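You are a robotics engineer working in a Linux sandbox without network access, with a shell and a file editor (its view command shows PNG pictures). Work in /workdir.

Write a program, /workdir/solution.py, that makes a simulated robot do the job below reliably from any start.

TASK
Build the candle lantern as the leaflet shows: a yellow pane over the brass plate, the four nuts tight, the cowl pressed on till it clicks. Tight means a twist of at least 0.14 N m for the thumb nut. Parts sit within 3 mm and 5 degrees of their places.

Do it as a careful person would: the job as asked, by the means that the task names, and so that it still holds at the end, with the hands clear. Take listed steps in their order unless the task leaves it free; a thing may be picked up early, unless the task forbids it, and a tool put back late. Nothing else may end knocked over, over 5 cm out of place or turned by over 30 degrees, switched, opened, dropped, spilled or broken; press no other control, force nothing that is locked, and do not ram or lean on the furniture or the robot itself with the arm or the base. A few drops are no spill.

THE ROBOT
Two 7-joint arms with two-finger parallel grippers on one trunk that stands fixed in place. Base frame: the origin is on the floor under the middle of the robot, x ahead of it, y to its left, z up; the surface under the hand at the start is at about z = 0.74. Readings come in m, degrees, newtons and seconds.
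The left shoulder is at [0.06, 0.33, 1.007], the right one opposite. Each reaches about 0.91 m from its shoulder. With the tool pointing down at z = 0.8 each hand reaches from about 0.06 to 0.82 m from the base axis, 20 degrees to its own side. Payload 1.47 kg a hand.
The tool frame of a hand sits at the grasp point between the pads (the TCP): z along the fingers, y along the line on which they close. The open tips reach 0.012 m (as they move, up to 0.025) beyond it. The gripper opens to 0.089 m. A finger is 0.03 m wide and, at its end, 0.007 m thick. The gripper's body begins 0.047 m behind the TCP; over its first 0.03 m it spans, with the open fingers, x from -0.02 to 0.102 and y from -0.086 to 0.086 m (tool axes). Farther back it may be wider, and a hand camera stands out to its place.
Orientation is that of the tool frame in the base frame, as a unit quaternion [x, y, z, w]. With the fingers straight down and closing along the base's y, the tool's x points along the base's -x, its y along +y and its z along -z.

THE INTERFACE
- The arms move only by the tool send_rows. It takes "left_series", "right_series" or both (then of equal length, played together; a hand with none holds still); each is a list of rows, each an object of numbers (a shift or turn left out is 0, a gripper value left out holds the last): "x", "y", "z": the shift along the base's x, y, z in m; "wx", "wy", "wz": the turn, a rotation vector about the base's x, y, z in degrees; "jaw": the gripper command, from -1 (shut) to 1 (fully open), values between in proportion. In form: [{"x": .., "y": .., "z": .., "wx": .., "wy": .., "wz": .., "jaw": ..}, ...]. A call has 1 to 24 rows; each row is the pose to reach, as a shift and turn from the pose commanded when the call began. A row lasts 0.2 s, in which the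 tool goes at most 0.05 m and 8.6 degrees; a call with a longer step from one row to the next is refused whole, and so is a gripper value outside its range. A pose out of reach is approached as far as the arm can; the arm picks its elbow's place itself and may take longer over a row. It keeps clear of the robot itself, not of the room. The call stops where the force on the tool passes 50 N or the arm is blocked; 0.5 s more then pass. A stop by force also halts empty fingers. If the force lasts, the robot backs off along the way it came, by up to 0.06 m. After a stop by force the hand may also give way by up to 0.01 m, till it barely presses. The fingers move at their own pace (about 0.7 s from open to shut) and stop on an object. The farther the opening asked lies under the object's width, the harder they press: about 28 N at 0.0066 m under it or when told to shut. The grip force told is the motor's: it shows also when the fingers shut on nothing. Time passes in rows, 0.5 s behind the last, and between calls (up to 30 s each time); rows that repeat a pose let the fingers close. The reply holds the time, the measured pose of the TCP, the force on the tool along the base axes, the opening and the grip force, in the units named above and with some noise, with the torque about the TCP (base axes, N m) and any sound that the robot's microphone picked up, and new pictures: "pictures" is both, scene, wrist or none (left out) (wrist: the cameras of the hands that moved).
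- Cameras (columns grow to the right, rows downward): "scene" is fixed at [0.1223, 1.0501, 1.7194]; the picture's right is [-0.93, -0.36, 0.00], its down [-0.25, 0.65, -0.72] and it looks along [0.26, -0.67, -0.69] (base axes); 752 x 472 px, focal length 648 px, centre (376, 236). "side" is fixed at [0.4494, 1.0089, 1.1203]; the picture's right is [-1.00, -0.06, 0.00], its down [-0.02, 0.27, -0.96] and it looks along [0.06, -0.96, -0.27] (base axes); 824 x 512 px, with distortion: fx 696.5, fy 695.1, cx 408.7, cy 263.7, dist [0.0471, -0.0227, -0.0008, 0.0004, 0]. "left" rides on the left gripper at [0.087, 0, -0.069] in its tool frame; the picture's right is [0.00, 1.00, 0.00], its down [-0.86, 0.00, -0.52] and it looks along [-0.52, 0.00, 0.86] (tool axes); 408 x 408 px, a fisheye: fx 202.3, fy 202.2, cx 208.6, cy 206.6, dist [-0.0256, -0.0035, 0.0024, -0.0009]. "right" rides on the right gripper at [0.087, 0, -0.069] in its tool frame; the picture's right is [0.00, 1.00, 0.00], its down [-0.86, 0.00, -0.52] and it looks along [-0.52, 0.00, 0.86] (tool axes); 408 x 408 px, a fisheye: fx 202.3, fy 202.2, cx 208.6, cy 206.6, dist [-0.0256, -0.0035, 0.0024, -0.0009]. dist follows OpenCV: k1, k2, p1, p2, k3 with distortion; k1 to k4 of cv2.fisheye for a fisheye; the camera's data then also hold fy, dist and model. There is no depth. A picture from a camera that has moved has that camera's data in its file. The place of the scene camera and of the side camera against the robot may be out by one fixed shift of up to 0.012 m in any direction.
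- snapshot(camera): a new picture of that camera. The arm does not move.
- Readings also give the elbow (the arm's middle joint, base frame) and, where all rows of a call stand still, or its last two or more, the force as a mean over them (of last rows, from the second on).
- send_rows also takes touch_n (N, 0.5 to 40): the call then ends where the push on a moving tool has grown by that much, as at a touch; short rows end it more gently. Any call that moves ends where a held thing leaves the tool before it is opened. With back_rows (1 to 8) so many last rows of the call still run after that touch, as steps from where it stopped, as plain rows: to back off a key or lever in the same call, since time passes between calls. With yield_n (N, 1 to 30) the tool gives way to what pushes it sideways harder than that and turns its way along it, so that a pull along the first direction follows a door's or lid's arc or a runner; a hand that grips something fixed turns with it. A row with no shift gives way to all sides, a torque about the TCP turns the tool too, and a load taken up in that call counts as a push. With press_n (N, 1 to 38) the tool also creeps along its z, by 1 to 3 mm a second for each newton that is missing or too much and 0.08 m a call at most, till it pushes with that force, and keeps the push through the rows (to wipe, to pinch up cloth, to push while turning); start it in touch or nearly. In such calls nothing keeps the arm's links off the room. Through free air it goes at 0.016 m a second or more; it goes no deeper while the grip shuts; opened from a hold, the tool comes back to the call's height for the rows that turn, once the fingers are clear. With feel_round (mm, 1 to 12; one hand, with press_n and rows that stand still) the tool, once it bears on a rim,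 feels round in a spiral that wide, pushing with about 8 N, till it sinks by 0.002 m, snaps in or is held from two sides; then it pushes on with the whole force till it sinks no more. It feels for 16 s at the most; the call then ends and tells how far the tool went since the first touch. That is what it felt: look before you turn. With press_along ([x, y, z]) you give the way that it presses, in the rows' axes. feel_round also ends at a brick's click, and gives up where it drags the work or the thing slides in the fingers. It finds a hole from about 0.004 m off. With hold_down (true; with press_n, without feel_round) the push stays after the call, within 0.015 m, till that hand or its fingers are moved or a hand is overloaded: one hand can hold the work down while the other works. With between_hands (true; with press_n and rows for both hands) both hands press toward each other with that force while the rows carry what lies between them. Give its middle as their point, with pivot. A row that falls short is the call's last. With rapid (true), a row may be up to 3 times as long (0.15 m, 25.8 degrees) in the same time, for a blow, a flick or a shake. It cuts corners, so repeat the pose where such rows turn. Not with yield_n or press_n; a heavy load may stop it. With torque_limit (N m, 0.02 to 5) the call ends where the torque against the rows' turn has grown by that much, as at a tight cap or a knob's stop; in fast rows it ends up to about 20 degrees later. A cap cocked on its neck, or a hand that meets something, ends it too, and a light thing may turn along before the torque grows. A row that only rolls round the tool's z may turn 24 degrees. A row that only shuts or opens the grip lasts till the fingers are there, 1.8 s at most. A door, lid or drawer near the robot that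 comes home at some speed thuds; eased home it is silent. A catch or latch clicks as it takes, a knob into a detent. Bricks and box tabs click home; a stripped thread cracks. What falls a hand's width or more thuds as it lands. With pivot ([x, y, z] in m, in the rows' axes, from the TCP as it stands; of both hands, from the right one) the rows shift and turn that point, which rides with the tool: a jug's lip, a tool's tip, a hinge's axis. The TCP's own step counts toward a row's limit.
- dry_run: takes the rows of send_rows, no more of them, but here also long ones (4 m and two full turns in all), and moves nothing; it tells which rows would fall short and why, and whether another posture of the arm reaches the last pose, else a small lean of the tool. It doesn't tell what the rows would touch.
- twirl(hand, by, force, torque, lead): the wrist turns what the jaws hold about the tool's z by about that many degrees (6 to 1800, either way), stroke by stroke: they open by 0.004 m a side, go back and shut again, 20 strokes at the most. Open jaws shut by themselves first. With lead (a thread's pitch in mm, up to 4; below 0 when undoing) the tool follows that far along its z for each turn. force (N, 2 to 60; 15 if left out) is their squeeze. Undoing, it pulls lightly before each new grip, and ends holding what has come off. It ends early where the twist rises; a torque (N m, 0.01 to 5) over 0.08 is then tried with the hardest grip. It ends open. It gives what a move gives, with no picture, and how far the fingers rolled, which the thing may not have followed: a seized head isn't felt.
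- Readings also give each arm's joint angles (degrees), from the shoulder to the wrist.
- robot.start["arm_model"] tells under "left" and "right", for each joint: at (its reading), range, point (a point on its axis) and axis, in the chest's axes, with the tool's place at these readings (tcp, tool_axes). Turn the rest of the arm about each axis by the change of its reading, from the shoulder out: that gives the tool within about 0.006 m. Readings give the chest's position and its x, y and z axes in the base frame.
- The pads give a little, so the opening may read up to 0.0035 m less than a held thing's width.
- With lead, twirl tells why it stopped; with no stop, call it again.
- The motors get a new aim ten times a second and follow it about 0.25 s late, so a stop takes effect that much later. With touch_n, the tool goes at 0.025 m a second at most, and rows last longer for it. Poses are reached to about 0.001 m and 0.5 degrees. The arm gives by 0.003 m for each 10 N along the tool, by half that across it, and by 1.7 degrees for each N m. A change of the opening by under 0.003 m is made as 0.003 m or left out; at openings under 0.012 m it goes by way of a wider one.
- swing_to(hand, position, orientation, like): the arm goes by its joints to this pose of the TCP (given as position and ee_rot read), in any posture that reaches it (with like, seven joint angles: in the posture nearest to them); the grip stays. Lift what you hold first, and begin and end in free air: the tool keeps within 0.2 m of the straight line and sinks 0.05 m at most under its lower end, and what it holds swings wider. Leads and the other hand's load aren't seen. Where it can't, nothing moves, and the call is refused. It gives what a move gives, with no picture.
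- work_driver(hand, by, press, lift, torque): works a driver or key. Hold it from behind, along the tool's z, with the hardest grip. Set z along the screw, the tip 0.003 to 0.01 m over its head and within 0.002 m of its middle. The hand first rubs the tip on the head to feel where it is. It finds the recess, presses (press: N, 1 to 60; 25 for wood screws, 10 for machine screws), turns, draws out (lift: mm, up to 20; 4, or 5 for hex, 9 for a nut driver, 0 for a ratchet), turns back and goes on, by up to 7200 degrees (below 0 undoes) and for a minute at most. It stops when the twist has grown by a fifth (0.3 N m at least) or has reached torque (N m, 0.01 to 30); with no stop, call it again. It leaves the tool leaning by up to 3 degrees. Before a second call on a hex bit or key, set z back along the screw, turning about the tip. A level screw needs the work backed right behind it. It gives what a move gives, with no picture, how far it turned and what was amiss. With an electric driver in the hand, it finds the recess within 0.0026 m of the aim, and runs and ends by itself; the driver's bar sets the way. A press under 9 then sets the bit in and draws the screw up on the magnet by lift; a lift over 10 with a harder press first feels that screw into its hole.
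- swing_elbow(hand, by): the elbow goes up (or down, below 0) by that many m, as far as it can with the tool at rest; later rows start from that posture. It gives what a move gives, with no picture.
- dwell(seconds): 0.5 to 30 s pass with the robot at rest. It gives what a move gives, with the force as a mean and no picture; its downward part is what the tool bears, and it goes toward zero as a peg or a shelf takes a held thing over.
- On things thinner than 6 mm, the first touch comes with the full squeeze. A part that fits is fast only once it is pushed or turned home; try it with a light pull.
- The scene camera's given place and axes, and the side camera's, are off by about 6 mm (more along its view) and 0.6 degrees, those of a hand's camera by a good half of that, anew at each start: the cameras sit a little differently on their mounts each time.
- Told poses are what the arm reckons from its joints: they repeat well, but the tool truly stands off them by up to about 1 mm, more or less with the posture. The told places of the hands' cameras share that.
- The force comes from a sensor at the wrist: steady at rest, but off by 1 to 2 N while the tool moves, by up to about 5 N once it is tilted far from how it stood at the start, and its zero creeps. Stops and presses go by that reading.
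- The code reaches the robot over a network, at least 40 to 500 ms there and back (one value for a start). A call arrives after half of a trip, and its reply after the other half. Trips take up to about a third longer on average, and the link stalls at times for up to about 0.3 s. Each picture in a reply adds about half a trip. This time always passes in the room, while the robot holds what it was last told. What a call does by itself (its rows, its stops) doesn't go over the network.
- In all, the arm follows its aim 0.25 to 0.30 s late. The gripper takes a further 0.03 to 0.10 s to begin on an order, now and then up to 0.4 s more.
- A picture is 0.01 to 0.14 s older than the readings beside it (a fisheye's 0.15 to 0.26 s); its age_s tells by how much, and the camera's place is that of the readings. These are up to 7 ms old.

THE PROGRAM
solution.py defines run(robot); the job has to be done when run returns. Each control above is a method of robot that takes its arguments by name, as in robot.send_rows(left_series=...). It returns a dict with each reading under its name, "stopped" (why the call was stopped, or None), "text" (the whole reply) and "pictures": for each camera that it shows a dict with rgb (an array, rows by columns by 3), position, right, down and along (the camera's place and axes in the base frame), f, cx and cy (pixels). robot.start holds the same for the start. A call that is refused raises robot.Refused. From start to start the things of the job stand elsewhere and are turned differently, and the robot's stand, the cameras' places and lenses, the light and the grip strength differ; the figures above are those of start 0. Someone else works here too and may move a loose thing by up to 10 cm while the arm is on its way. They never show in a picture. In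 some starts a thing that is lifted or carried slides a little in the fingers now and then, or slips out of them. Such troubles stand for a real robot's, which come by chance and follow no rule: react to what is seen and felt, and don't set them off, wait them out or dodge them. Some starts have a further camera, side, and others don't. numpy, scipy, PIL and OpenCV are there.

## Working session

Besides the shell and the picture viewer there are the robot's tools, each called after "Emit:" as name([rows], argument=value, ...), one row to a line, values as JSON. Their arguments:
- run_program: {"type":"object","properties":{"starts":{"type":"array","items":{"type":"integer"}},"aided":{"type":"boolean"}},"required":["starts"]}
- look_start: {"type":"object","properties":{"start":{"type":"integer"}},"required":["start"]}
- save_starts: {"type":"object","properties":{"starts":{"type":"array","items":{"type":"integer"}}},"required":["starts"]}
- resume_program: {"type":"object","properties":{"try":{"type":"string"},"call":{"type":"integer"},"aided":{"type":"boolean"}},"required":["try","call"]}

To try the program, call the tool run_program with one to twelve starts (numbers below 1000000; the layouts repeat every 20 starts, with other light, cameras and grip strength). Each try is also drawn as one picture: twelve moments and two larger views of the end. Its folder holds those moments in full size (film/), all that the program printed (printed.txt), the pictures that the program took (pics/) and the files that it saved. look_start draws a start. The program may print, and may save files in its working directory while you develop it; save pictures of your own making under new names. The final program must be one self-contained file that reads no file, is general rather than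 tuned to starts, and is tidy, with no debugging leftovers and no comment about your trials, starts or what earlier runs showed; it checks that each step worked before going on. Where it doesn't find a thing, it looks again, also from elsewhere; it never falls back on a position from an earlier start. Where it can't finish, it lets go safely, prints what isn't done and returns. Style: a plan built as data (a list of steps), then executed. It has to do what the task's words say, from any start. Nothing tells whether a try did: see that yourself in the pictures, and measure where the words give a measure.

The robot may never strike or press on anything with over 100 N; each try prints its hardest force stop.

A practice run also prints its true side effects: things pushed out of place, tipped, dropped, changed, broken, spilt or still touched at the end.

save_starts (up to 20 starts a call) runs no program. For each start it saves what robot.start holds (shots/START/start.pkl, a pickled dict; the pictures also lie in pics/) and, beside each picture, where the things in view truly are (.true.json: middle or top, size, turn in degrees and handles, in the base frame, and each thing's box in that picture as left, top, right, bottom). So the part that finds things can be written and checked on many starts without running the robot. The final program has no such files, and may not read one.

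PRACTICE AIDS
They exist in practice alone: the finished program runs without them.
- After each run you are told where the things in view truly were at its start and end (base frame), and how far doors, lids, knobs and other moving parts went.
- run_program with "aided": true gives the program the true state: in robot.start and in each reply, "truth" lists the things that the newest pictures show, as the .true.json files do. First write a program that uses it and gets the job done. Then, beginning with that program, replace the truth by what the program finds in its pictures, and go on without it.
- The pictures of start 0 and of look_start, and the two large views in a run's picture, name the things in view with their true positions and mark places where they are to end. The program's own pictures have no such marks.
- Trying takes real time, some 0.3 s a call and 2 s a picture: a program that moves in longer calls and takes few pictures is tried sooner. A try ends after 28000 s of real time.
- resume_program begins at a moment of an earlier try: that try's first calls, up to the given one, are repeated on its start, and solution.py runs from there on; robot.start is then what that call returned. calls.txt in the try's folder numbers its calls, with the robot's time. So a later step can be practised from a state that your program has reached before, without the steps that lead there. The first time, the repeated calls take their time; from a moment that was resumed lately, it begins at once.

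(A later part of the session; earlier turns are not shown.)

```bash
cd /workdir; mkdir -p dev; cat > dev/lay.py <<'E'
import json,pickle,glob
for s in range(20):
    d=pickle.load(open(f'shots/{s}/start.pkl','rb'))
    th={}
    for f in glob.glob(f'shots/{s}/pics/*.true.json'):
        for t in json.load(open(f))['things']:
            th[(t['name'],tuple(t['centre']))]=t
    print('START',s,list(d['pictures']),d['left_position'],d['right_position'], d['pictures']['scene']['position'], d['pictures']['left']['f'],d['pictures']['left']['rgb'].shape)
    for k in sorted(th):
        t=th[k]; print('   ',t['name'],t['centre'],t['size'],t['yaw'],t['foot_top_z'][0], end=';')
    print()
E
python3 dev/lay.py | cut -c1-1700 | head -24
python3 -c "
from PIL import Image
ims=[Image.open(f'shots/{s}/pics/000_scene.png') for s in range(20)]
print([i.size for i in ims])
for k in range(5):
    W=Image.new('RGB',(752*2,472*2))
    for j in range(4): W.paste(ims[k*4+j].resize((752,472)),((j%2)*752,(j//2)*472))
    W.save(f'dev/sc{k}.png')
"
```

```text
START 0 ['scene', 'right', 'left', 'side'] [0.3913, 0.3644, 1.0743] [0.4627, -0.0139, 1.0285] [0.1223 1.0501 1.7194] 202.3 (408, 408, 3)
    candle dish [0.318, 0.106, 0.748] [0.046, 0.046, 0.016] 151.0 0.74;    copper hood [0.346, -0.211, 0.765] [0.07, 0.07, 0.05] 93.0 0.74;    grooved post [0.336, 0.442, 0.795] [0.02, 0.02, 0.09] -72.0 0.75;    grooved post [0.352, 0.395, 0.795] [0.02, 0.02, 0.09] 108.0 0.75;    grooved post [0.367, 0.347, 0.795] [0.02, 0.02, 0.09] 18.0 0.75;    grooved post [0.383, 0.3, 0.795] [0.02, 0.02, 0.09] -72.0 0.75;    lantern base [0.506, 0.211, 0.802] [0.124, 0.124, 0.123] -80.0 0.74;    stub candle [0.363, 0.032, 0.762] [0.038, 0.038, 0.045] 137.0 0.74;    teal pane [0.487, 0.387, 0.791] [0.079, 0.003, 0.086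] -94.0 0.748;    teal pane [0.522, 0.384, 0.791] [0.079, 0.003, 0.086] -94.0 0.748;    thumb nut [0.451, 0.039, 0.747] [0.022, 0.022, 0.014] -175.0 0.74;    thumb nut [0.56, -0.218, 0.747] [0.022, 0.022, 0.014] -64.0 0.74;    thumb nut [0.564, -0.146, 0.747] [0.022, 0.022, 0.014] 83.0 0.74;    top frame [0.596, -0.027, 0.745] [0.124, 0.124, 0.01] -164.0 0.74;    yellow pane [0.452, 0.389, 0.791] [0.079, 0.003, 0.086] -94.0 0.748;    yellow pane [0.557, 0.382, 0.791] [0.079, 0.003, 0.086] -94.0 0.748;
START 1 ['scene', 'right', 'left', 'side'] [0.4813, 0.2546, 0.9998] [0.555, -0.2789, 0.986] [0.8372 0.6956 1.4655] 202.3 (408, 408, 3)
    candle dish [0.495, 0.025, 0.748] [0.046, 0.046, 0.016] 112.0 0.74;    copper hood [0.487, -0.335, 0.765] [0.07, 0.07, 0.05] -110.0 0.74;    grooved post [0.472, 0.363, 0.795] [0.02, 0.02, 0.09] -79.0 0.75;    grooved post [0.482, 0.314, 0.795] [0.02, 0.02, 0.09] 101.0 0.75;    grooved post [0.492, 0.265, 0.795] [0.02, 0.02, 0.09] 11.0 0.75;    grooved post [0.502, 0.216, 0.795] [0.02, 0.02, 0.09] -79.0 0.75;    lantern base [0.718, 0.059, 0.802] [0.124, 0.124, 0.123] -64.0 0.74;    stub candle [0.672, -0.319, 0.762] [0.038, 0.038, 0.045] -106.0 0.74;    teal pane [0.638, 0.227, 0.791] [0.079, 0.003, 0.086] -103.0 0.748;    teal pane [0.672, 0.219, 0.791] [0.079, 0.003, 0.086] -103.0 0.748;    thumb nut [0.428, 0.153, 0.747] [0.022, 0.022, 0.014] -54.0 0.74;    thumb nut [0.474, -0.204, 0.747] [0.022, 0.022, 0.014] -60.0 0.74;    thumb nut [0.534, -0.122, 0.747] [0.022, 0.022, 0.014] 23.0 0.74;    top frame [0.665, -0.138, 0.745] [0.124, 0.124, 0.01] -67.0 0.74;    yellow pane [0.604, 0.236, 0.791] [0.079, 0.003, 0.086] -103.0 0.748;    yellow pane [0.706, 0.211, 0.791] [0.079, 0.003, 0.086] -103.0 0.748;
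START 2 ['scene', 'right', 'left', 'side'] [0.3993, 0.3539, 1.0652] [0.3911, -0.0255, 1.0487] [0.1872 0.8114 1.3831] 202.3 (408, 408, 3)
    candle dish [0.316, 0.041, 0.748] [0.046, 0.046, 0.016] -37.0 0.74;    copper hood [0.33, -0.319, 0.765] [0.07, 0.07, 0.05] -51.0 0.74;    grooved post [0.288, 0.472, 0.795] [0.02, 0.02, 0.09] -80.0 0.75;    grooved post [0.297, 0.422, 0.795] [0.02, 0.02, 0.09] 100.0 0.75;    grooved post [0.306, 0.373, 0.795] [0.02, 0.02, 0.09] 10.0 0.75;    grooved post [0.315, 0.324, 0.795] [0.02, 0.02, 0.09] -80.0 0.75;    lantern base [0.457, 0.171, 0.802] [0.124, 0.124, 0.123] 81.0 0.74;    stub candle [0.433, -0.208, 0.762] [0.038, 0.038, 0.045] 33.0 0.74;    teal pane [0.498, 0.34, 0.791] [0.079, 0.003, 0.086] -53.0 0.748;    teal pane [0.526, 0.361, 0.791] [0.079, 0.003, 0.086] -53.0 0.748;    thumb nut [0.28, -0.02, 0.747] [0.022, 0.022, 0.014] -104.0 0.74;    thumb nut [0.338, -0.142, 0.747] [0.022, 0.022, 0.014] -121.0 0.74;    thumb nut [0.64, -0.146, 0.747] [0.022, 0.022, 0.014] 141.0 0.74;    top frame [0.474, -0.03, 0.745] [0.124, 0.124, 0.01] 10.0 0.74;    yellow pane [0.47, 0.319, 0.791] [0.079, 0.003, 0.086] -53.0 0.748;    yellow pane [0.554, 0.382, 0.791] [0.079, 0.003, 0.086] -53.0 0.748;
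START 3 ['scene', 'right', 'left', 'side'] [0.3551, 0.1639, 1.091] [0.4395, -0.145, 1.0104] [0.1793 0.6597 1.3784] 202.3 (408, 408, 3)
    candle dish [0.368, -0.044, 0.748] [0.046, 0.046, 0.016] 125.0 0.74;    copper hood [0.345, -0.371, 0.765] [0.07, 0.07, 0.05] -43.0 0.74;    grooved post [0.366, 0.27, 0.795] [0.02, 0.02, 0.09] -76.0 0.75;    grooved post [0.379, 0.221, 0.795] [0.02, 0.02, 0.09] 104.0 0.75;    grooved post [0.391, 0.173, 0.795] [0.02, 0.02, 0.09] 14.0 0.75;    grooved post [0.403, 0.124, 0.795] [0.02, 0.02, 0.09] -76.0 0.75;    lantern base [0.595, 0.031, 0.802] [0.124, 0.124, 0.123] 121.0 0.74;    stub candle [0.431, -0.122, 0.762] [0.038, 0.038, 0.045] -28.0 0.74;    teal pane [0.516, 0.212, 0.791] [0.079, 0.003, 0.086] -101.0 0.748;    teal pane [0.55, 0.205, 0.791] [0.079, 0.003, 0.086] -101.0 0.748;    thumb nut [0.327, 0.023, 0.747] [0.022, 0.022, 0.014] 42.0 0.74;    thumb nut [0.366, -0.242, 0.747] [0.022, 0.022, 0.014] -111.0 0.74;    thumb nut [0.597, -0.108, 0.747] [0.022, 0.022, 0.014] 150.0 0.74;    top frame [0.55, -0.235, 0.745] [0.124, 0.124, 0.01] -78.0 0.74;    yellow pane [0.482, 0.219, 0.791] [0.079, 0.003, 0.086] -101.0 0.748;    yellow pane [0.585, 0.198, 0.791] [0.079, 0.003, 0.086] -101.0 0.748;
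START 4 ['scene', 'right', 'left', 'side'] [0.4093, 0.2172, 1.0903] [0.4357, -0.1579, 1.0538] [0.2454 0.6897 1.3557] 202.3 (408, 408, 3)
    candle dish [0.362, 0.12, 0.748] [0.046, 0.046, 0.016] -169.0 0.74;    copper hood [0.507, -0.395, 0.765] [0.07, 0.07, 0.05] -89.0 0.74;    grooved post [0.429, 0.215, 0.795] [0.02, 0.02, 0.09] -90.0 0.75;    grooved post [0.429, 0.265, 0.795] [0.02, 0.02, 0.09] 0.0 0.75;    grooved post [0.429, 0.315, 0.795] [0.02, 0.02, 0.09] 90.0 0.75;    grooved post [0.429, 0.365, 0.795] [0.02, 0.02, 0.09] -90.0 0.75;    lantern base [0.688, 0.046, 0.802] [0.124, 0.124, 0.123] 143.0 0.74;    stub candle [0.453, 0.102, 0.762] [0.038, 0.038, 0.045] -23.0 0.74;    teal pane [0.536, 0.248, 0.791] [0.079, 0.003, 0.086] -107.0 0.748;    teal pane [0.569, 0.237, 0.791] [0.079, 0.003, 0.086] -107.0 0.748;    thumb nut [0.388, -0.012, 0.747] [0.022, 0.022, 0.014] -54.0 0.74;    thumb nut [0.486, -0.022, 0.747] [0.022, 0.022, 0.014] 97.0 0.74;    thumb nut [0.758, -0.272, 0.747] [0.022, 0.022, 0.014] 152.0 0.74;    top frame [0.571, -0.132, 0.745] [0.124, 0.124, 0.01] -100.0 0.74;    yellow pane [0.502, 0.258, 0.791] [0.079, 0.003, 0.086] -107.0 0.748;    yellow pane [0.603, 0.227, 0.791] [0.079, 0.003, 0.086] -107.0 0.748;
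START 5 ['scene', 'right', 'left', 'side'] [0.449, 0.2296, 1.0522] [0.4449, -0.1252, 1.0573] [0.7035 0.62   1.4331] 202.3 (408, 408, 3)
    candle dish [0.303, -0.055, 0.748] [0.046, 0.046, 0.016] -92.0 0.74;    copper hood [0.308, -0.176, 0.765] [0.07, 0.07, 0.05] 79.0 0.74;    grooved post [0.349, 0.115, 0.795] [0.02, 0.02, 0.09] -93.0 0.75;    grooved post [0.352, 0.165, 0.795] [0.02, 0.02, 0.09] -3.0 0.75;    grooved post [0.354, 0.215, 0.795] [0.02, 0.02, 0.09] 87.0 0.75;    grooved post [0.356, 0.265, 0.795] [0.02, 0.02, 0.09] -93.0 0.75;    lantern base [0.477, 0.109, 0.802] [0.124, 0.124, 0.123] 80.0 0.74;    stub candle [0.598, -0.167, 0.762] [0.038, 0.038, 0.045] 113.0 0.74;    teal pane [0.52, 0.285, 0.791] [0.079, 0.003, 0.086] -76.0 0.748;    teal pane [0.554, 0.294, 0.791] [0.079, 0.003, 0.086] -76.0 0.748;    thumb nut [0.294, -0.305, 0.747] [0.022, 0.022, 0.014] 45.0 0.74;    thumb nut [0.309, 0.017, 0.747] [0.022, 0.022, 0.014] -173.0 0.74;    thumb nut [0.573, -0.261, 0.747] [0.022, 0.022, 0.014] -136.0 0.74;    top frame [0.472, -0.08, 0.745] [0.124, 0.124, 0.01] 57.0 0.74;    yellow pane [0.486, 0.277, 0.791] [0.079, 0.003, 0.086] -76.0 0.748;    yellow pane [0.588, 0.302, 0.791] [0.079, 0.003, 0.086] -76.0 0.748;
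START 6 ['scene', 'right', 'left', 'side'] [0.3993, 0.235, 1.0905] [0.4516, -0.1022, 1.0095] [ 0.1534 -0.5943  1.42  ] 202.3 (408, 408, 3)
    candle dish [0.343, -0.144, 0.748] [0.046, 0.046, 0.016] -105.0 0.74;    copper hood [0.489, -0.333, 0.765] [0.07, 0.07, 0.05] -176.0 0.74;    grooved post [0.378, 0.34, 0.795] [0.02, 0.02, 0.09] -90.0 0.75;    grooved post [0.379, 0.19, 0.795] [0.02, 0.02, 0.09] -90.0 0.75;    grooved post [0.379, 0.24, 0.795] [0.02, 0.02, 0.09] 0.0 0.75;    grooved post [0.379, 0.29, 0.795] [0.02, 0.02, 0.09] 90.0 0.75;    lantern base [0.585, 0.052, 0.802] [0.124, 0.124, 0.123] -160.0 0.74;    stub candle [0.638, -0.219, 0.762] [0.038, 0.038, 0.045] -20.0 0.74;    teal pane [0.503, 0.217, 0.791] [0.079, 0.003, 0.086] -68.0 0.748;    teal pane [0.535, 0.23, 0.791] [0.079, 0.003, 0.086] -68.0 0.748;    thumb nut [0.333, -0.058, 0.747] [0.022, 0.022, 0.014] -174.0 0.74;    thumb nut [0.409, -0.302, 0.747] [0.022, 0.022, 0.014] -48.0 0.74;    thumb nut [0.71, -0.018, 0.747] [0.022, 0.022, 0.014] 139.0 0.74;    top frame [0.465, -0.126, 0.745] [0.124, 0.124, 0.01] -19.0 0.74;    yellow pane [0.471, 0.204, 0.791] [0.079, 0.003, 0.086] -68.0 0.748;    yellow pane [0.568, 0.243, 0.791] [0.079, 0.003, 0.086] -68.0 0.748;
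START 7 ['scene', 'right', 'left', 'side'] [0.416, 0.203, 1.0513] [0.4269, -0.1806, 1.0532] [0.776  0.3392 1.655 ] 202.3 (408, 408, 3)
    candle dish [0.339, -0.022, 0.748] [0.046, 0.046, 0.016] 70.0 0.74;    copper hood [0.593, -0.379, 0.765] [0.07, 0.07, 0.05] 154.0 0.74;    grooved post [0.311, 0.15, 0.795] [0.02, 0.02, 0.09] -104.0 0.75;    grooved post [0.322, 0.199, 0.795] [0.02, 0.02, 0.09] -14.0 0.75;    grooved post [0.334, 0.247, 0.795] [0.02, 0.02, 0.09] 76.0 0.75;    grooved post [0.346, 0.296, 0.795] [0.02, 0.02, 0.09] -104.0 0.75;    lantern base [0.527, 0.12, 0.802] [0.124, 0.124, 0.123] 88.0 0.74;    stub candle [0.286, -0.255, 0.762] [0.038, 0.038, 0.045] -165.0 0.74;    teal pane [0.452, 0.285, 0.791] [0.079, 0.003, 0.086] -74.0 0.748;    teal pane [0.486, 0.294, 0.791] [0.079, 0.003, 0.086] -74.0 0.748;    thumb nut [0.305, -0.451, 0.747] [0.022, 0.022, 0.014] -127.0 0.74;    thumb nut [0.464, -0.307, 0.747] [0.022, 0.022, 0.014] -144.0 0.74;    thumb nut [0.645, -0.167, 0.747] [0.022, 0.022, 0.014] -109.0 0.74;    top frame [0.521, -0.185, 0.745] [0.124, 0.124, 0.01] -7.0 0.74;    yellow pane [0.418, 0.275, 0.791] [0.079, 0.003, 0.086] -74.0 0.748;    yellow pane [0.519, 0.304, 0.791] [0.079, 0.003, 0.086] -74.0 0.748;
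START 8 ['scene', 'right', 'left', 'side'] [0.4895, 0.1154, 0.994] [0.4931, -0.2778, 1.0001] [0.0922 0.8494 1.4905] 202.3 (408, 408, 3)
    candle dish [0.513, -0.145, 0.748] [0.046, 0.046, 0.016] -105.0 0.74;    copper hood [0.562, -0.362, 0.765] [0.07, 0.07, 0.05] 62.0 0.74;    grooved post [0.321, 0.066, 0.795] [0.02, 0.02, 0.09] -93.0 0.75;    grooved post [0.323, 0.116, 0.795] [0.02, 0.02, 0.09] -3.0 0.75;    grooved post [0.325, 0.166, 0.795] [0.02, 0.02, 0.09] 87.0 0.75;    grooved post [0.327, 0.216, 0.795] [0.02, 0.02, 0.09] -93.0 0.75;    lantern base [0.456, 0.02, 0.802] [0.124, 0.124, 0.123] -171.0 0.74;    stub candle [0.701, -0.377, 0.762] [0.038, 0.038, 0.045] 90.0 0.74;    teal pane [0.607, 0.156, 0.791] [0.079, 0.003, 0.086] -81.0 0.748;    teal pane [0.642, 0.161, 0.791] [0.079, 0.003, 0.086] -81.0 0.748;    thumb nut [0.329, -0.041, 0.747] [0.022, 0.022, 0.014] -61.0 0.74;    thumb nut [0.363, -0.396, 0.747] [0.022, 0.022, 0.014] 76.0 0.74;    thumb nut [0.467, -0.304, 0.747] [0.022, 0.022, 0.014] 59.0 0.74;    top frame [0.631, -0.197, 0.745] [0.124, 0.124, 0.01] -79.0 0.74;    yellow pane [0.573, 0.15, 0.791] [0.079, 0.003, 0.086] -81.0 0.748;    yellow pane [0.676, 0.167, 0.791] [0.079, 0.003, 0.086] -81.0 0.748;
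START 9 ['scene', 'right', 'left', 'side'] [0.4076, 0.3911, 1.0717] [0.5094, -0.0883, 1.0338] [0.2897 0.8122 1.3868] 202.3 (408, 408, 3)
    candle dish [0.569, 0.027, 0.748] [0.046, 0.046, 0.016] -52.0 0.74;    copper hood [0.412, -0.152, 0.765] [0.07, 0.07, 0.05] -56.0 0.74;    grooved post [0.408, 0.265, 0.795] [0.02, 0.02, 0.09] -96.0 0.75;    grooved post [0.413, 0.315, 0.795] [0.02, 0.02, 0.09] -6.0 0.75;    grooved post [0.418, 0.365, 0.795] [0.02, 0.02, 0.09] 84.0 0.75;    grooved post [0.423, 0.415, 0.795] [0.02, 0.02, 0.09] -96.0 0.75;    lantern base [0.557, 0.219, 0.802] [0.124, 0.124, 0.123] 3.0 0.74;    stub candle [0.285, -0.063, 0.762] [0.038, 0.038, 0.045] -163.0 0.74;    teal pane [0.531, 0.374, 0.791] [0.079, 0.003, 0.086] -105.0 0.748;    teal pane [0.565, 0.365, 0.791] [0.079, 0.003, 0.086] -105.0 0.748;    thumb nut [0.315, 0.187, 0.747] [0.022, 0.022, 0.014] 117.0 0.74;    thumb nut [0.328, -0.19, 0.747] [0.022, 0.022, 0.014] -91.0 0.74;    thumb nut [0.431, 0.199, 0.747] [0.022, 0.022, 0.014] -47.0 0.74;    top frame [0.424, 0.008, 0.745] [0.124, 0.124, 0.01] 48.0 0.74;    yellow pane [0.498, 0.383, 0.791] [0.079, 0.003, 0.086] -105.0 0.748;    yellow pane [0.599, 0.356, 0.791] [0.079, 0.003, 0.086] -105.0 0.748;
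START 10 ['scene', 'right', 'left', 'side'] [0.4224, 0.3782, 1.058] [0.3814, -0.0884, 1.0671] [-0.047   0.5429  1.4304] 202.3 (408, 408, 3)
    candle dish [0.474, 0.222, 0.748] [0.046, 0.046, 0.016] -92.0 0.74;    copper hood [0.611, -0.039, 0.765] [0.07, 0.07, 0.05] -11.0 0.74;    grooved post [0.38, 0.53, 0.795] [0.02, 0.02, 0.09] -74.0 0.75;    grooved post [0.394, 0.482, 0.795] [0.02, 0.02, 0.09] 106.0 0.75;    grooved post [0.408, 0.434, 0.795] [0.02, 0.02, 0.09] 16.0 0.75;    grooved post [0.422, 0.386, 0.795] [0.02, 0.02, 0.09] -74.0 0.75;    lantern base [0.66, 0.191, 0.802] [0.124, 0.124, 0.123] -163.0 0.74;    stub candle [0.499, -0.085, 0.762] [0.038, 0.038, 0.045] -5.0 0.74;    teal pane [0.559, 0.366, 0.791] [0.079, 0.003, 0.086] -96.0 0.748;    teal pane [0.594, 0.362, 0.791] [0.079, 0.003, 0.086] -96.0 0.748;    thumb nut [0.469, 0.099, 0.747] [0.022, 0.022, 0.014] -46.0 0.74;    thumb nut [0.515, 0.023, 0.747] [0.022, 0.022, 0.014] 72.0 0.74;    thumb nut [0.609, 0.067, 0.747] [0.022, 0.022, 0.014] -35.0 0.74;    top frame [0.655, -0.183, 0.745] [0.124, 0.124, 0.01] 145.0 0.74;    yellow pane [0.524, 0.37, 0.791] [0.079, 0.003, 0.086] -96.0 0.748;    yellow pane [0.628, 0.358, 0.791] [0.079, 0.003, 0.086] -96.0 0.748;
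START 11 ['scene', 'right', 'left', 'side'] [0.4717, 0.4202, 1.0797] [0.4623, -0.0171, 1.0861] [0.81   0.7012 1.4057] 202.3 (408, 408, 3)
    candle dish [0.288, 0.143, 0.748] [0.046, 0.046, 0.016] -20.0 0.74;    copper hood [0.596, -0.332, 0.765] [0.07, 0.07, 0.05] -49.0 0.74;    grooved post [0.312, 0.464, 0.795] [0.02, 0.02, 0.09] -89.0 0.75;    grooved post [0.313, 0.414, 0.795] [0.02, 0.02, 0.09] 91.0 0.75;    grooved post [0.314, 0.364, 0.795] [0.02, 0.02, 0.09] 1.0 0.75;    grooved post [0.316, 0.314, 0.795] [0.02, 0.02, 0.09] -89.0 0.75;    lantern base [0.586, 0.219, 0.802] [0.124, 0.124, 0.123] 173.0 0.74;    stub candle [0.356, 0.205, 0.762] [0.038, 0.038, 0.045] 11.0 0.74;    teal pane [0.449, 0.392, 0.791] [0.079, 0.003, 0.086] -68.0 0.748;    teal pane [0.482, 0.406, 0.791] [0.079, 0.003, 0.086] -68.0 0.748;    thumb nut [0.308, 0.07, 0.747] [0.022, 0.022, 0.014] 42.0 0.74;    thumb nut [0.343, -0.274, 0.747] [0.022, 0.022, 0.014] -142.0 0.74;    thumb nut [0.344, -0.112, 0.747] [0.022, 0.022, 0.014] 49.0 0.74;    top frame [0.527, -0.146, 0.745] [0.124, 0.124, 0.01] 166.0 0.74;    yellow pane [0.417, 0.379, 0.791] [0.079, 0.003, 0.086] -68.0 0.748;    yellow pane [0.514, 0.419, 0.791] [0.079, 0.003, 0.086] -68.0 0.748;
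[(752, 472), (752, 472), (752, 472), (752, 472), (752, 472), (752, 472), (752, 472), (752, 472), (752, 472), (752, 472), (752, 472), (752, 472), (752, 472), (752, 472), (752, 472), (752, 472), (752, 472), (752, 472), (752, 472), (752, 472)]Exception ignored on flushing sys.stdout:
BrokenPipeError: [Errno 32] Broken pipe
```

View /workdir/dev/sc0.png

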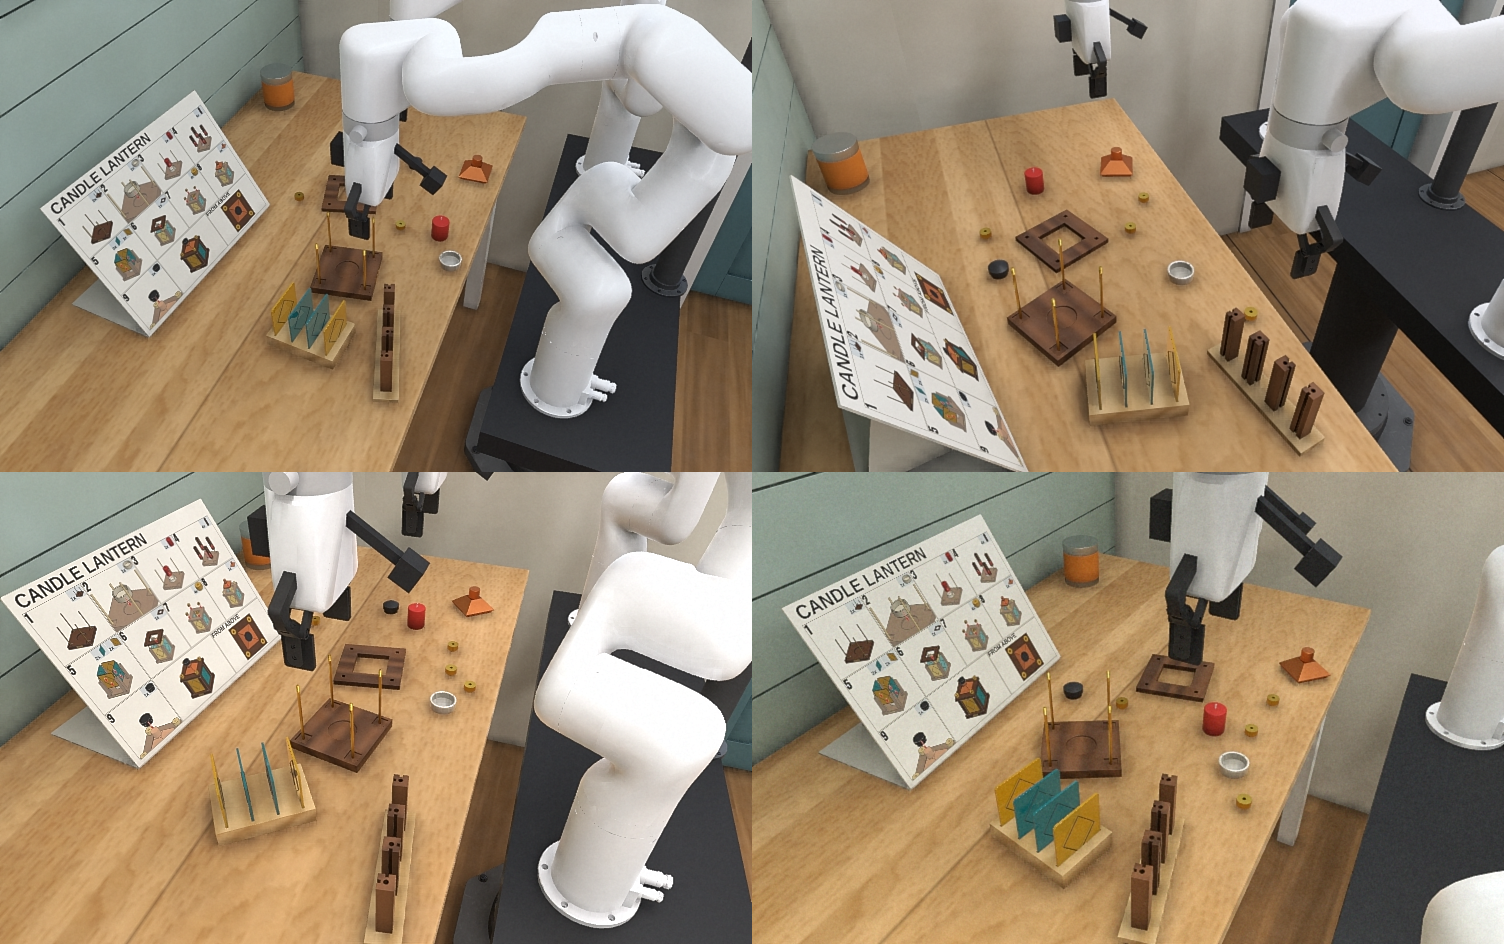

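```bash
cd /workdir; cat > dev/lay2.py <<'E'
import json,pickle,glob,numpy as np
for s in range(20):
    d=pickle.load(open(f'shots/{s}/start.pkl','rb'))
    th={}
    for f in glob.glob(f'shots/{s}/pics/*.true.json'):
        for t in json.load(open(f))['things']:
            th[(t['name'],tuple(t['centre']))]=t
    def g(n): return [(t['centre'][0],t['centre'][1],int(t['yaw'])) for k,t in sorted(th.items()) if n in k[0]]
    print(s,'side' in d['pictures'],'base',g('base'),'frame',g('frame'),'hood',g('hood'),'posts',np.mean(g('post'),0).round(2)[:2],'panes',np.mean(g('pane'),0).round(2), ''.join(k[0][0] for k in sorted(th,key=lambda k:k[1]) if 'pane' in k[0]), len(th), np.round(d['pictures']['scene']['position'],2))
E
python3 dev/lay2.py
```

```text
0 True base [(0.506, 0.211, -80)] frame [(0.596, -0.027, -164)] hood [(0.346, -0.211, 93)] posts [0.36 0.37] panes [  0.5    0.39 -94.  ] ytty 16 [0.12 1.05 1.72]
1 True base [(0.718, 0.059, -64)] frame [(0.665, -0.138, -67)] hood [(0.487, -0.335, -110)] posts [0.49 0.29] panes [   0.66    0.22 -103.  ] ytty 16 [0.84 0.7  1.47]
2 True base [(0.457, 0.171, 81)] frame [(0.474, -0.03, 10)] hood [(0.33, -0.319, -51)] posts [0.3 0.4] panes [  0.51   0.35 -53.  ] ytty 16 [0.19 0.81 1.38]
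3 True base [(0.595, 0.031, 121)] frame [(0.55, -0.235, -78)] hood [(0.345, -0.371, -43)] posts [0.38 0.2 ] panes [   0.53    0.21 -101.  ] ytty 16 [0.18 0.66 1.38]
4 True base [(0.688, 0.046, 143)] frame [(0.571, -0.132, -100)] hood [(0.507, -0.395, -89)] posts [0.43 0.29] panes [   0.55    0.24 -107.  ] ytty 16 [0.25 0.69 1.36]
5 True base [(0.477, 0.109, 80)] frame [(0.472, -0.08, 57)] hood [(0.308, -0.176, 79)] posts [0.35 0.19] panes [  0.54   0.29 -76.  ] ytty 16 [0.7  0.62 1.43]
6 True base [(0.585, 0.052, -160)] frame [(0.465, -0.126, -19)] hood [(0.489, -0.333, -176)] posts [0.38 0.26] panes [  0.52   0.22 -68.  ] ytty 16 [ 0.15 -0.59  1.42]
7 True base [(0.527, 0.12, 88)] frame [(0.521, -0.185, -7)] hood [(0.593, -0.379, 154)] posts [0.33 0.22] panes [  0.47   0.29 -74.  ] ytty 16 [0.78 0.34 1.66]
8 True base [(0.456, 0.02, -171)] frame [(0.631, -0.197, -79)] hood [(0.562, -0.362, 62)] posts [0.32 0.14] panes [  0.62   0.16 -81.  ] ytty 16 [0.09 0.85 1.49]
9 True base [(0.557, 0.219, 3)] frame [(0.424, 0.008, 48)] hood [(0.412, -0.152, -56)] posts [0.42 0.34] panes [   0.55    0.37 -105.  ] ytty 16 [0.29 0.81 1.39]
10 True base [(0.66, 0.191, -163)] frame [(0.655, -0.183, 145)] hood [(0.611, -0.039, -11)] posts [0.4  0.46] panes [  0.58   0.36 -96.  ] ytty 16 [-0.05  0.54  1.43]
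11 True base [(0.586, 0.219, 173)] frame [(0.527, -0.146, 166)] hood [(0.596, -0.332, -49)] posts [0.31 0.39] panes [  0.47   0.4  -68.  ] ytty 16 [0.81 0.7  1.41]
12 True base [(0.395, 0.12, -47)] frame [(0.437, -0.123, 86)] hood [(0.458, -0.334, 97)] posts [0.29 0.38] panes [  0.46   0.32 -83.  ] ytty 16 [ 0.26 -0.66  1.45]
13 True base [(0.487, 0.073, -126)] frame [(0.395, -0.348, 83)] hood [(0.628, -0.248, -151)] posts [0.39 0.39] panes [  0.56   0.27 -78.  ] ytty 16 [ 0.56 -0.72  1.48]
14 True base [(0.564, -0.039, -92)] frame [(0.36, -0.12, -91)] hood [(0.472, -0.303, 19)] posts [0.25 0.27] panes [   0.51    0.2  -128.  ] ytty 16 [-0.   -0.38  1.64]
15 True base [(0.523, 0.221, -24)] frame [(0.43, -0.013, -172)] hood [(0.329, -0.205, -5)] posts [0.28 0.4 ] panes [   0.51    0.4  -105.  ] ytty 16 [0.35 0.85 1.38]
16 True base [(0.414, 0.007, -106)] frame [(0.613, -0.17, 54)] hood [(0.376, -0.413, -93)] posts [0.35 0.29] panes [  0.5    0.26 -72.  ] ytty 16 [0.3  1.06 1.53]
17 True base [(0.362, 0.24, -71)] frame [(0.562, 0.008, 171)] hood [(0.568, 0.238, -83)] posts [0.38 0.46] panes [   0.52    0.41 -120.  ] ytty 16 [0.07 0.76 1.42]
18 True base [(0.4, 0.136, -17)] frame [(0.561, -0.064, -13)] hood [(0.755, -0.239, 101)] posts [0.36 0.33] panes [  0.49   0.37 -93.  ] ytty 16 [0.23 0.71 1.45]
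19 True base [(0.35, 0.043, 2)] frame [(0.572, 0.01, -74)] hood [(0.445, -0.353, -166)] posts [0.34 0.4 ] panes [   0.51    0.29 -125.  ] ytty 16 [0.65 0.76 1.4 ]
```

View /workdir/dev/sc1.png

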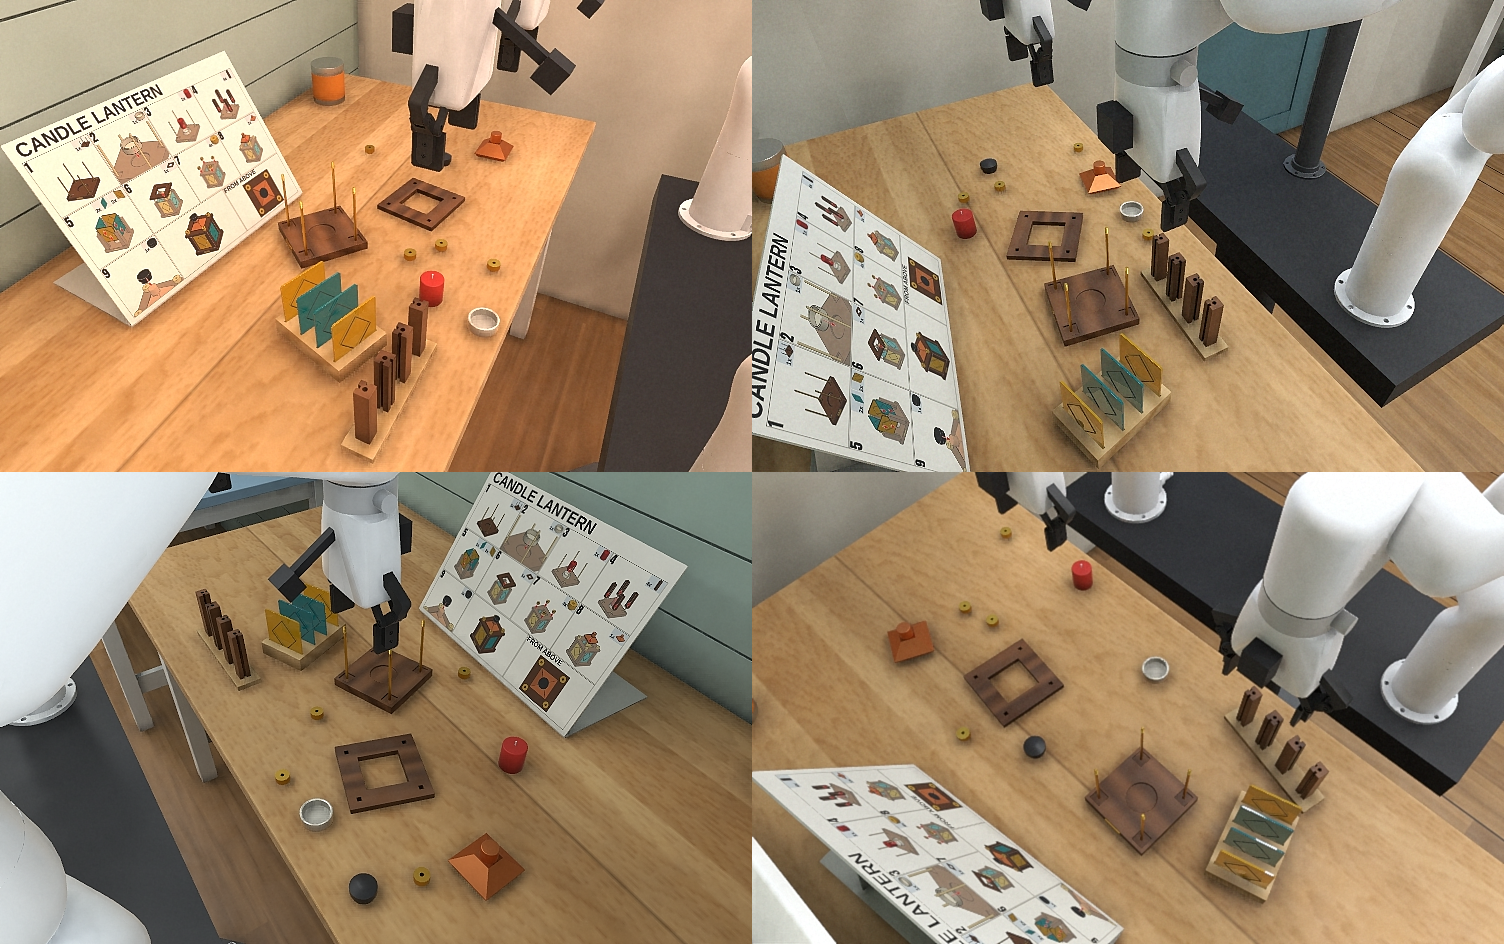

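View /workdir/dev/sc2.png

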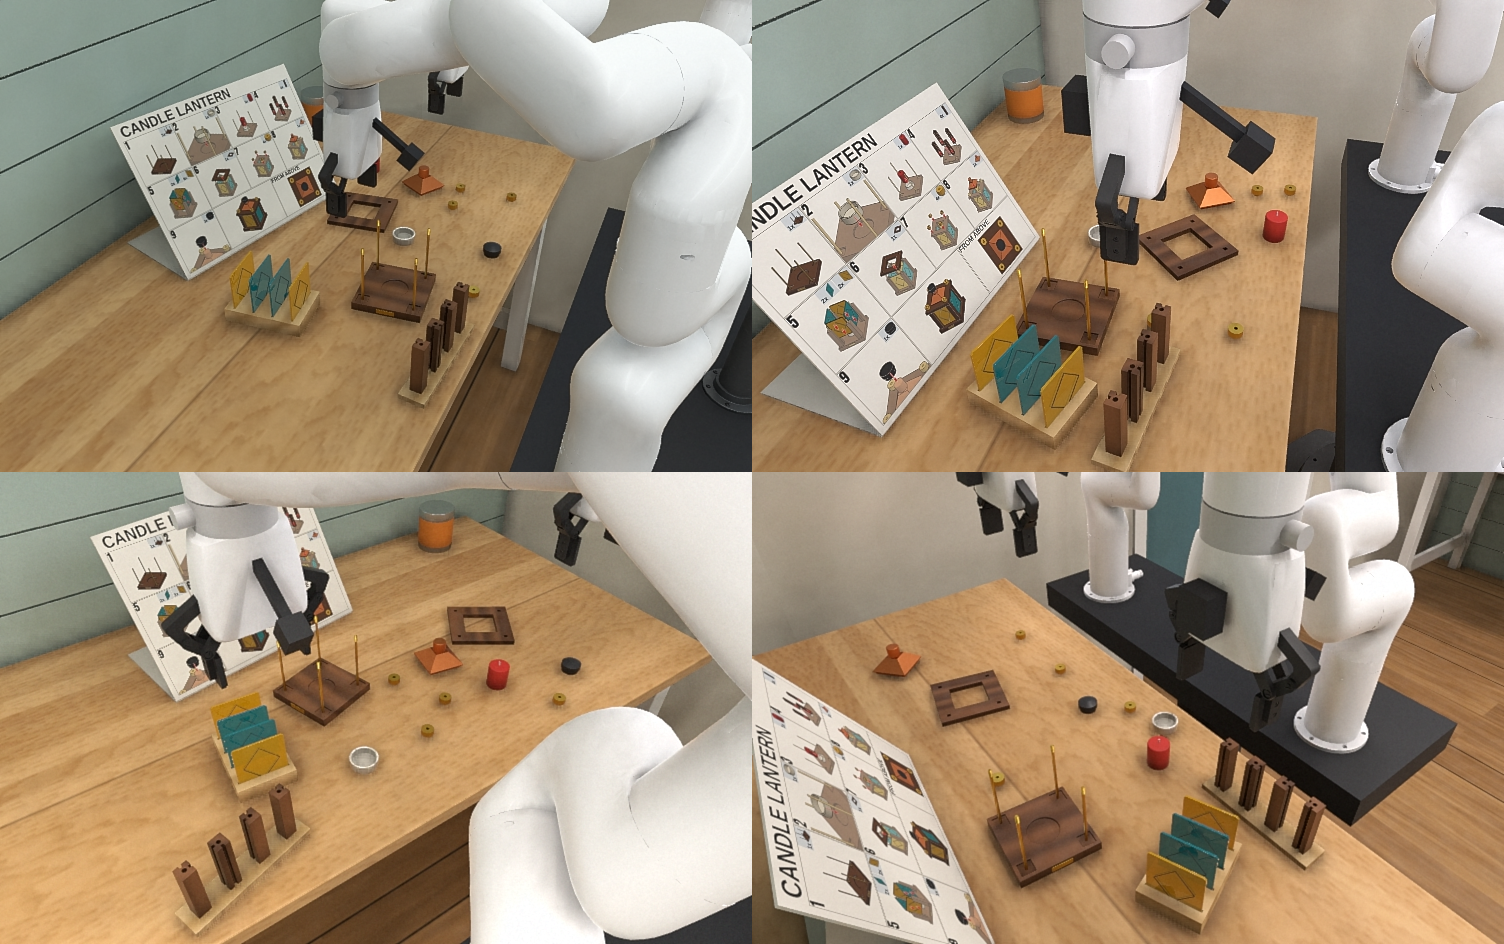

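```bash
cd /workdir; cat > dev/explib.py <<'E'
import numpy as np, pickle, math
from scipy.spatial.transform import Rotation as Rot
def down(yaw, tilt=0.0):
    return Rot.from_euler('z',yaw,degrees=True).as_matrix()@np.diag([-1.,1,-1])@Rot.from_euler('y',tilt,degrees=True).as_matrix()
class Bot:
    def __init__(s,robot): s.r=robot; s.st=robot.start; s.log=[]
    def pose(s,h): return np.array(s.st[h+'_position']),Rot.from_quat(s.st[h+'_ee_rot']).as_matrix()
    def move(s,h,p,R,jaw=None,step=0.04,**kw):
        p0,R0=s.pose(h); d=np.array(p)-p0; w=np.degrees(Rot.from_matrix(R@R0.T).as_rotvec())
        n=max(1,math.ceil(max(np.linalg.norm(d)/step,np.linalg.norm(w)/8)))
        rows=[]
        for i in range(1,n+1):
            a=d*i/n;b=w*i/n
            r=dict(x=a[0],y=a[1],z=a[2],wx=b[0],wy=b[1],wz=b[2])
            if jaw is not None: r['jaw']=jaw
            rows.append({k:float(v) for k,v in r.items()})
        s.st=s.r.send_rows(**{h+'_series':rows},**kw)
        p1,R1=s.pose(h)
        print(h,'to',np.round(p,4),'err mm',np.round((p1-p)*1000,1),'deg',np.round(np.degrees(Rot.from_matrix(R1@R.T).as_rotvec()),2),s.st['stopped'],s.st[h+'_joint angles'],s.st['t'])
        return s.st
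    def snap(s,c,tag=''):
        r=s.r.snapshot(camera=c); s.log.append((tag,c,r)); return r
    def save(s): pickle.dump(s.log,open('log.pkl','wb'))
def campose(cam,at,yaw_tilt=None,R=None):
    pass
def ray(p,u,v):
    d=np.array(p['right'])*(u-p['cx'])/p['f']+np.array(p['down'])*(v-p['cy'])/p['f']+np.array(p['along'])
    return d/np.linalg.norm(d)
E
python3 - <<'E'
import sys; sys.path.insert(0,'dev')
from explib import *
d=pickle.load(open('shots/0/start.pkl','rb')); p=d['pictures']['scene']
P=[]
for u,v in [(150,337),(272,208)]:
    r=ray(p,u,v); P.append(p['position']+r*(0.74-p['position'][2])/r[2])
print(P)
def tri(p,uv,q,uv2):
    a=ray(p,*uv);b=ray(q,*uv2);A=np.c_[a,-b];t=np.linalg.lstsq(A,q['position']-p['position'],rcond=None)[0];return p['position']+a*t[0],q['position']+b*t[1]
print(tri(p,(195,91),d['pictures']['side'],(120,146)))
print(tri(p,(272,208),d['pictures']['side'],(236,331)))
print(tri(p,(150,337),d['pictures']['side'],(58,503)))
print(tri(p,(278,70),d['pictures']['side'],(204,207)))
print(tri(p,(526,116),d['pictures']['side'],(528,241)))
E
```

```text
[array([0.78545482, 0.50703471, 0.74      ]), array([0.74261195, 0.0990314 , 0.74      ])]
(array([0.8823601 , 0.1024557 , 1.01624088]), array([0.88783326, 0.10480115, 1.018996  ]))
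(array([0.73032197, 0.11787453, 0.75940444]), array([0.7445375 , 0.11972727, 0.76660883]))
(array([0.76666712, 0.52242019, 0.76774718]), array([0.7719015 , 0.52396036, 0.77043739]))
(array([ 0.91004934, -0.28172463,  0.85520633]), array([ 0.92173908, -0.2786174 ,  0.86107341]))
(array([ 0.27576355, -0.45777537,  0.75515345]), array([ 0.28255881, -0.45946342,  0.7588747 ]))
```

```bash
cd /workdir; cat dev/explib.py > solution.py; cat >> solution.py <<'E'
CAM=np.array([0.087,0,-0.069])
def run(robot):
    b=Bot(robot)
    print(dir(robot))
    A=np.array([0.785,0.507,0.74]);B=np.array([0.743,0.099,0.74]);up=np.array([0.14,-0.014,0.265])
    n=np.cross(up,A-B); n/=np.linalg.norm(n)
    if n[0]>0:n=-n
    R=down(-6,0); R=R@Rot.from_euler('y',-28,degrees=True).as_matrix()
    print(R, n)
    for v in (0.75,0.47,0.22):
        for u in (0.14,0.38,0.62,0.86):
            c=A+(B-A)*u+up*v+n*0.17
            b.move('left',c-R@CAM,R)
            b.snap('left','leaf')
    b.move('left',[0.5,0.35,1.0],down(0))
    print(b.st['text'])
    for p in ([0.5,0.211,0.93],[0.56,0.211,0.90],[0.45,0.39,0.90],[0.53,0.39,0.88]):
        b.move('left',p,down(0)); b.snap('left','x')
    for p in ([0.336,0.442,0.875],[0.352,0.395,0.875],[0.367,0.347,0.875],[0.383,0.3,0.875]):
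        b.move('left',p,down(18)); b.snap('left','x')
    b.move('left',[0.4,0.4,1.05],down(0))
    for p in ([0.318,0.106,0.79],[0.363,0.032,0.82],[0.451,0.039,0.78],[0.596,-0.027,0.80],[0.346,-0.211,0.82],[0.49,-0.21,0.79]):
        b.move('right',np.array(p)+[0,0,0.1],down(0))
        b.move('right',p,down(0)); b.snap('right','x')
        b.move('right',np.array(p)+[0,0,0.1],down(0))
    b.save()
E
```

```text
(no output)
```

Emit:
run_program(starts=[0])

```text
start 0: the program ran to its end; ended at 70 s after 66 calls; force stops 0; side effects: none; picture: runs/002_start0/film.png
truly, at the start (base frame, m): lantern base middle [0.506, 0.211, 0.802], turned -80.0 degrees; candle dish middle [0.318, 0.106, 0.748], turned 151.0 degrees; stub candle middle [0.363, 0.032, 0.762], turned 137.0 degrees; grooved post middle [0.336, 0.442, 0.795], turned -72.0 degrees; yellow pane middle [0.452, 0.389, 0.791], turned -94.0 degrees; grooved post middle [0.352, 0.395, 0.795], turned 108.0 degrees; teal pane middle [0.487, 0.387, 0.791], turned -94.0 degrees; grooved post middle [0.367, 0.347, 0.795], turned 18.0 degrees; yellow pane middle [0.557, 0.382, 0.791], turned -94.0 degrees; grooved post middle [0.383, 0.3, 0.795], turned -72.0 degrees; teal pane middle [0.522, 0.384, 0.791], turned -94.0 degrees; top frame middle [0.596, -0.027, 0.745], turned -164.0 degrees; copper hood middle [0.346, -0.211, 0.765], turned 93.0 degrees; thumb nut middle [0.564, -0.146, 0.747], turned 83.0 degrees; thumb nut middle [0.56, -0.218, 0.747], turned -64.0 degrees; thumb nut middle [0.451, 0.039, 0.747], turned -175.0 degrees
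truly, at the end (base frame, m): lantern base middle [0.506, 0.211, 0.802], turned -80.0 degrees; candle dish middle [0.318, 0.106, 0.748], turned 151.0 degrees; stub candle middle [0.363, 0.032, 0.762], turned 137.0 degrees; grooved post middle [0.336, 0.442, 0.795], turned -72.0 degrees; yellow pane middle [0.452, 0.389, 0.791], turned -94.0 degrees; grooved post middle [0.352, 0.395, 0.795], turned 108.0 degrees; teal pane middle [0.487, 0.387, 0.791], turned -94.0 degrees; grooved post middle [0.367, 0.347, 0.795], turned 18.0 degrees; yellow pane middle [0.557, 0.382, 0.791], turned -94.0 degrees; grooved post middle [0.383, 0.3, 0.795], turned -72.0 degrees; teal pane middle [0.522, 0.384, 0.791], turned -94.0 degrees; top frame middle [0.596, -0.027, 0.745], turned -164.0 degrees; copper hood middle [0.346, -0.211, 0.765], turned 93.0 degrees; thumb nut middle [0.564, -0.146, 0.747], turned 83.0 degrees; thumb nut middle [0.56, -0.218, 0.747], turned -64.0 degrees; thumb nut middle [0.451, 0.039, 0.747], turned -175.0 degrees
0.4  0.4  1.05] err mm [-0.9  0.5 -0.1] deg [-0.34 -0.34 -0.23] None [108.5, 40.0, -136.7, 126.8, 26.6, 85.2, 141.7] 43.6
right to [0.318 0.106 0.89 ] err mm [-0.3 -0.7 -0.1] deg [-0.23 -0.11 -0.11] None [37.2, 12.8, 23.4, 115.5, -6.6, 53.0, -115.8] 45.4
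right to [0.318 0.106 0.79 ] err mm [0.4 1.3 0.2] deg [ 0.23  0.23 -0.11] None [38.7, 23.8, 21.3, 119.4, -13.0, 38.9, -111.5] 46.7
right to [0.318 0.106 0.89 ] err mm [ 0.4 -1.   0.5] deg [ 0.11 -0.23 -0.11] None [35.6, 12.6, 25.1, 115.8, -6.9, 52.7, -115.6] 48.2
right to [0.363 0.032 0.92 ] err mm [-0.7 -0.2 -0.7] deg [ 0.   -0.11  0.11] None [28.3, 3.5, 22.2, 121.3, -1.7, 55.4, -128.7] 49.4
right to [0.363 0.032 0.82 ] err mm [-0.4  0.5  0.9] deg [-0.23  0.    0.11] None [29.2, 14.0, 21.3, 126.9, -8.0, 40.4, -124.1] 50.7
right to [0.363 0.032 0.92 ] err mm [-0.2 -0.1  0.1] deg [0.34 0.23 0.11] None [27.0, 3.6, 23.3, 121.2, -1.3, 55.4, -129.1] 52.1
right to [0.451 0.039 0.88 ] err mm [ 0.7  0.  -1.3] deg [-0.34 -0.11  0.  ] None [28.6, 19.0, 16.2, 108.4, -6.8, 53.6, -132.0] 53.5
right to [0.451 0.039 0.78 ] err mm [0.4 0.7 0.3] deg [0.   0.23 0.  ] None [29.3, 29.0, 14.9, 111.9, -10.8, 40.6, -129.3] 54.8
right to [0.451 0.039 0.88 ] err mm [-1.4 -1.3 -0.1] deg [0.23 0.   0.  ] None [26.7, 18.5, 18.1, 109.3, -6.9, 53.2, -132.0] 56.3
right to [ 0.596 -0.027  0.9  ] err mm [ 0.7  0.8 -0.3] deg [-0.23  0.    0.23] None [18.7, 32.7, 14.3, 84.1, -8.7, 64.4, -145.5] 58.0
right to [ 0.596 -0.027  0.8  ] err mm [ 1.2 -0.3  0.9] deg [ 0.34 -0.11 -0.34] None [20.1, 39.4, 11.6, 90.0, -9.1, 51.3, -144.8] 59.2
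right to [ 0.596 -0.027  0.9  ] err mm [-1.5  0.1 -0.7] deg [-0.23  0.    0.11] None [19.3, 32.2, 13.5, 84.8, -8.2, 64.1, -145.7] 60.7
right to [ 0.346 -0.211  0.92 ] err mm [0.5 0.2 0.5] deg [-0.23 -0.11  0.11] None [14.1, -29.1, 8.2, 151.8, 4.5, 57.1, -161.2] 63.1
right to [ 0.346 -0.211  0.82 ] err mm [ 0.  -0.1  0.2] deg [0.23 0.34 0.23] None [14.7, -15.2, 8.4, 160.0, 4.3, 35.3, -160.9] 64.3
right to [ 0.346 -0.211  0.92 ] err mm [-0.2 -0.8 -0.3] deg [ 0.34 -0.23 -0.34] None [14.0, -29.5, 7.9, 152.3, 5.0, 56.7, -161.3] 65.8
right to [ 0.49 -0.21  0.89] err mm [ 0.4  0.6 -0.2] deg [-0.23 -0.11 -0.34] None [10.5, 1.4, 5.3, 128.9, -0.4, 49.8, -163.6] 67.4
right to [ 0.49 -0.21  0.79] err mm [-0.3  0.3  0.3] deg [-0.23  0.11  0.11] None [10.4, 13.1, 5.2, 133.5, -2.5, 33.5, -162.6] 68.7
right to [ 0.49 -0.21  0.89] err mm [-0.1 -0.6  0.3] deg [ 0.34 -0.11  0.11] None [9.4, 1.1, 6.1, 129.1, 0.2, 49.6, -164.8] 70.3
```

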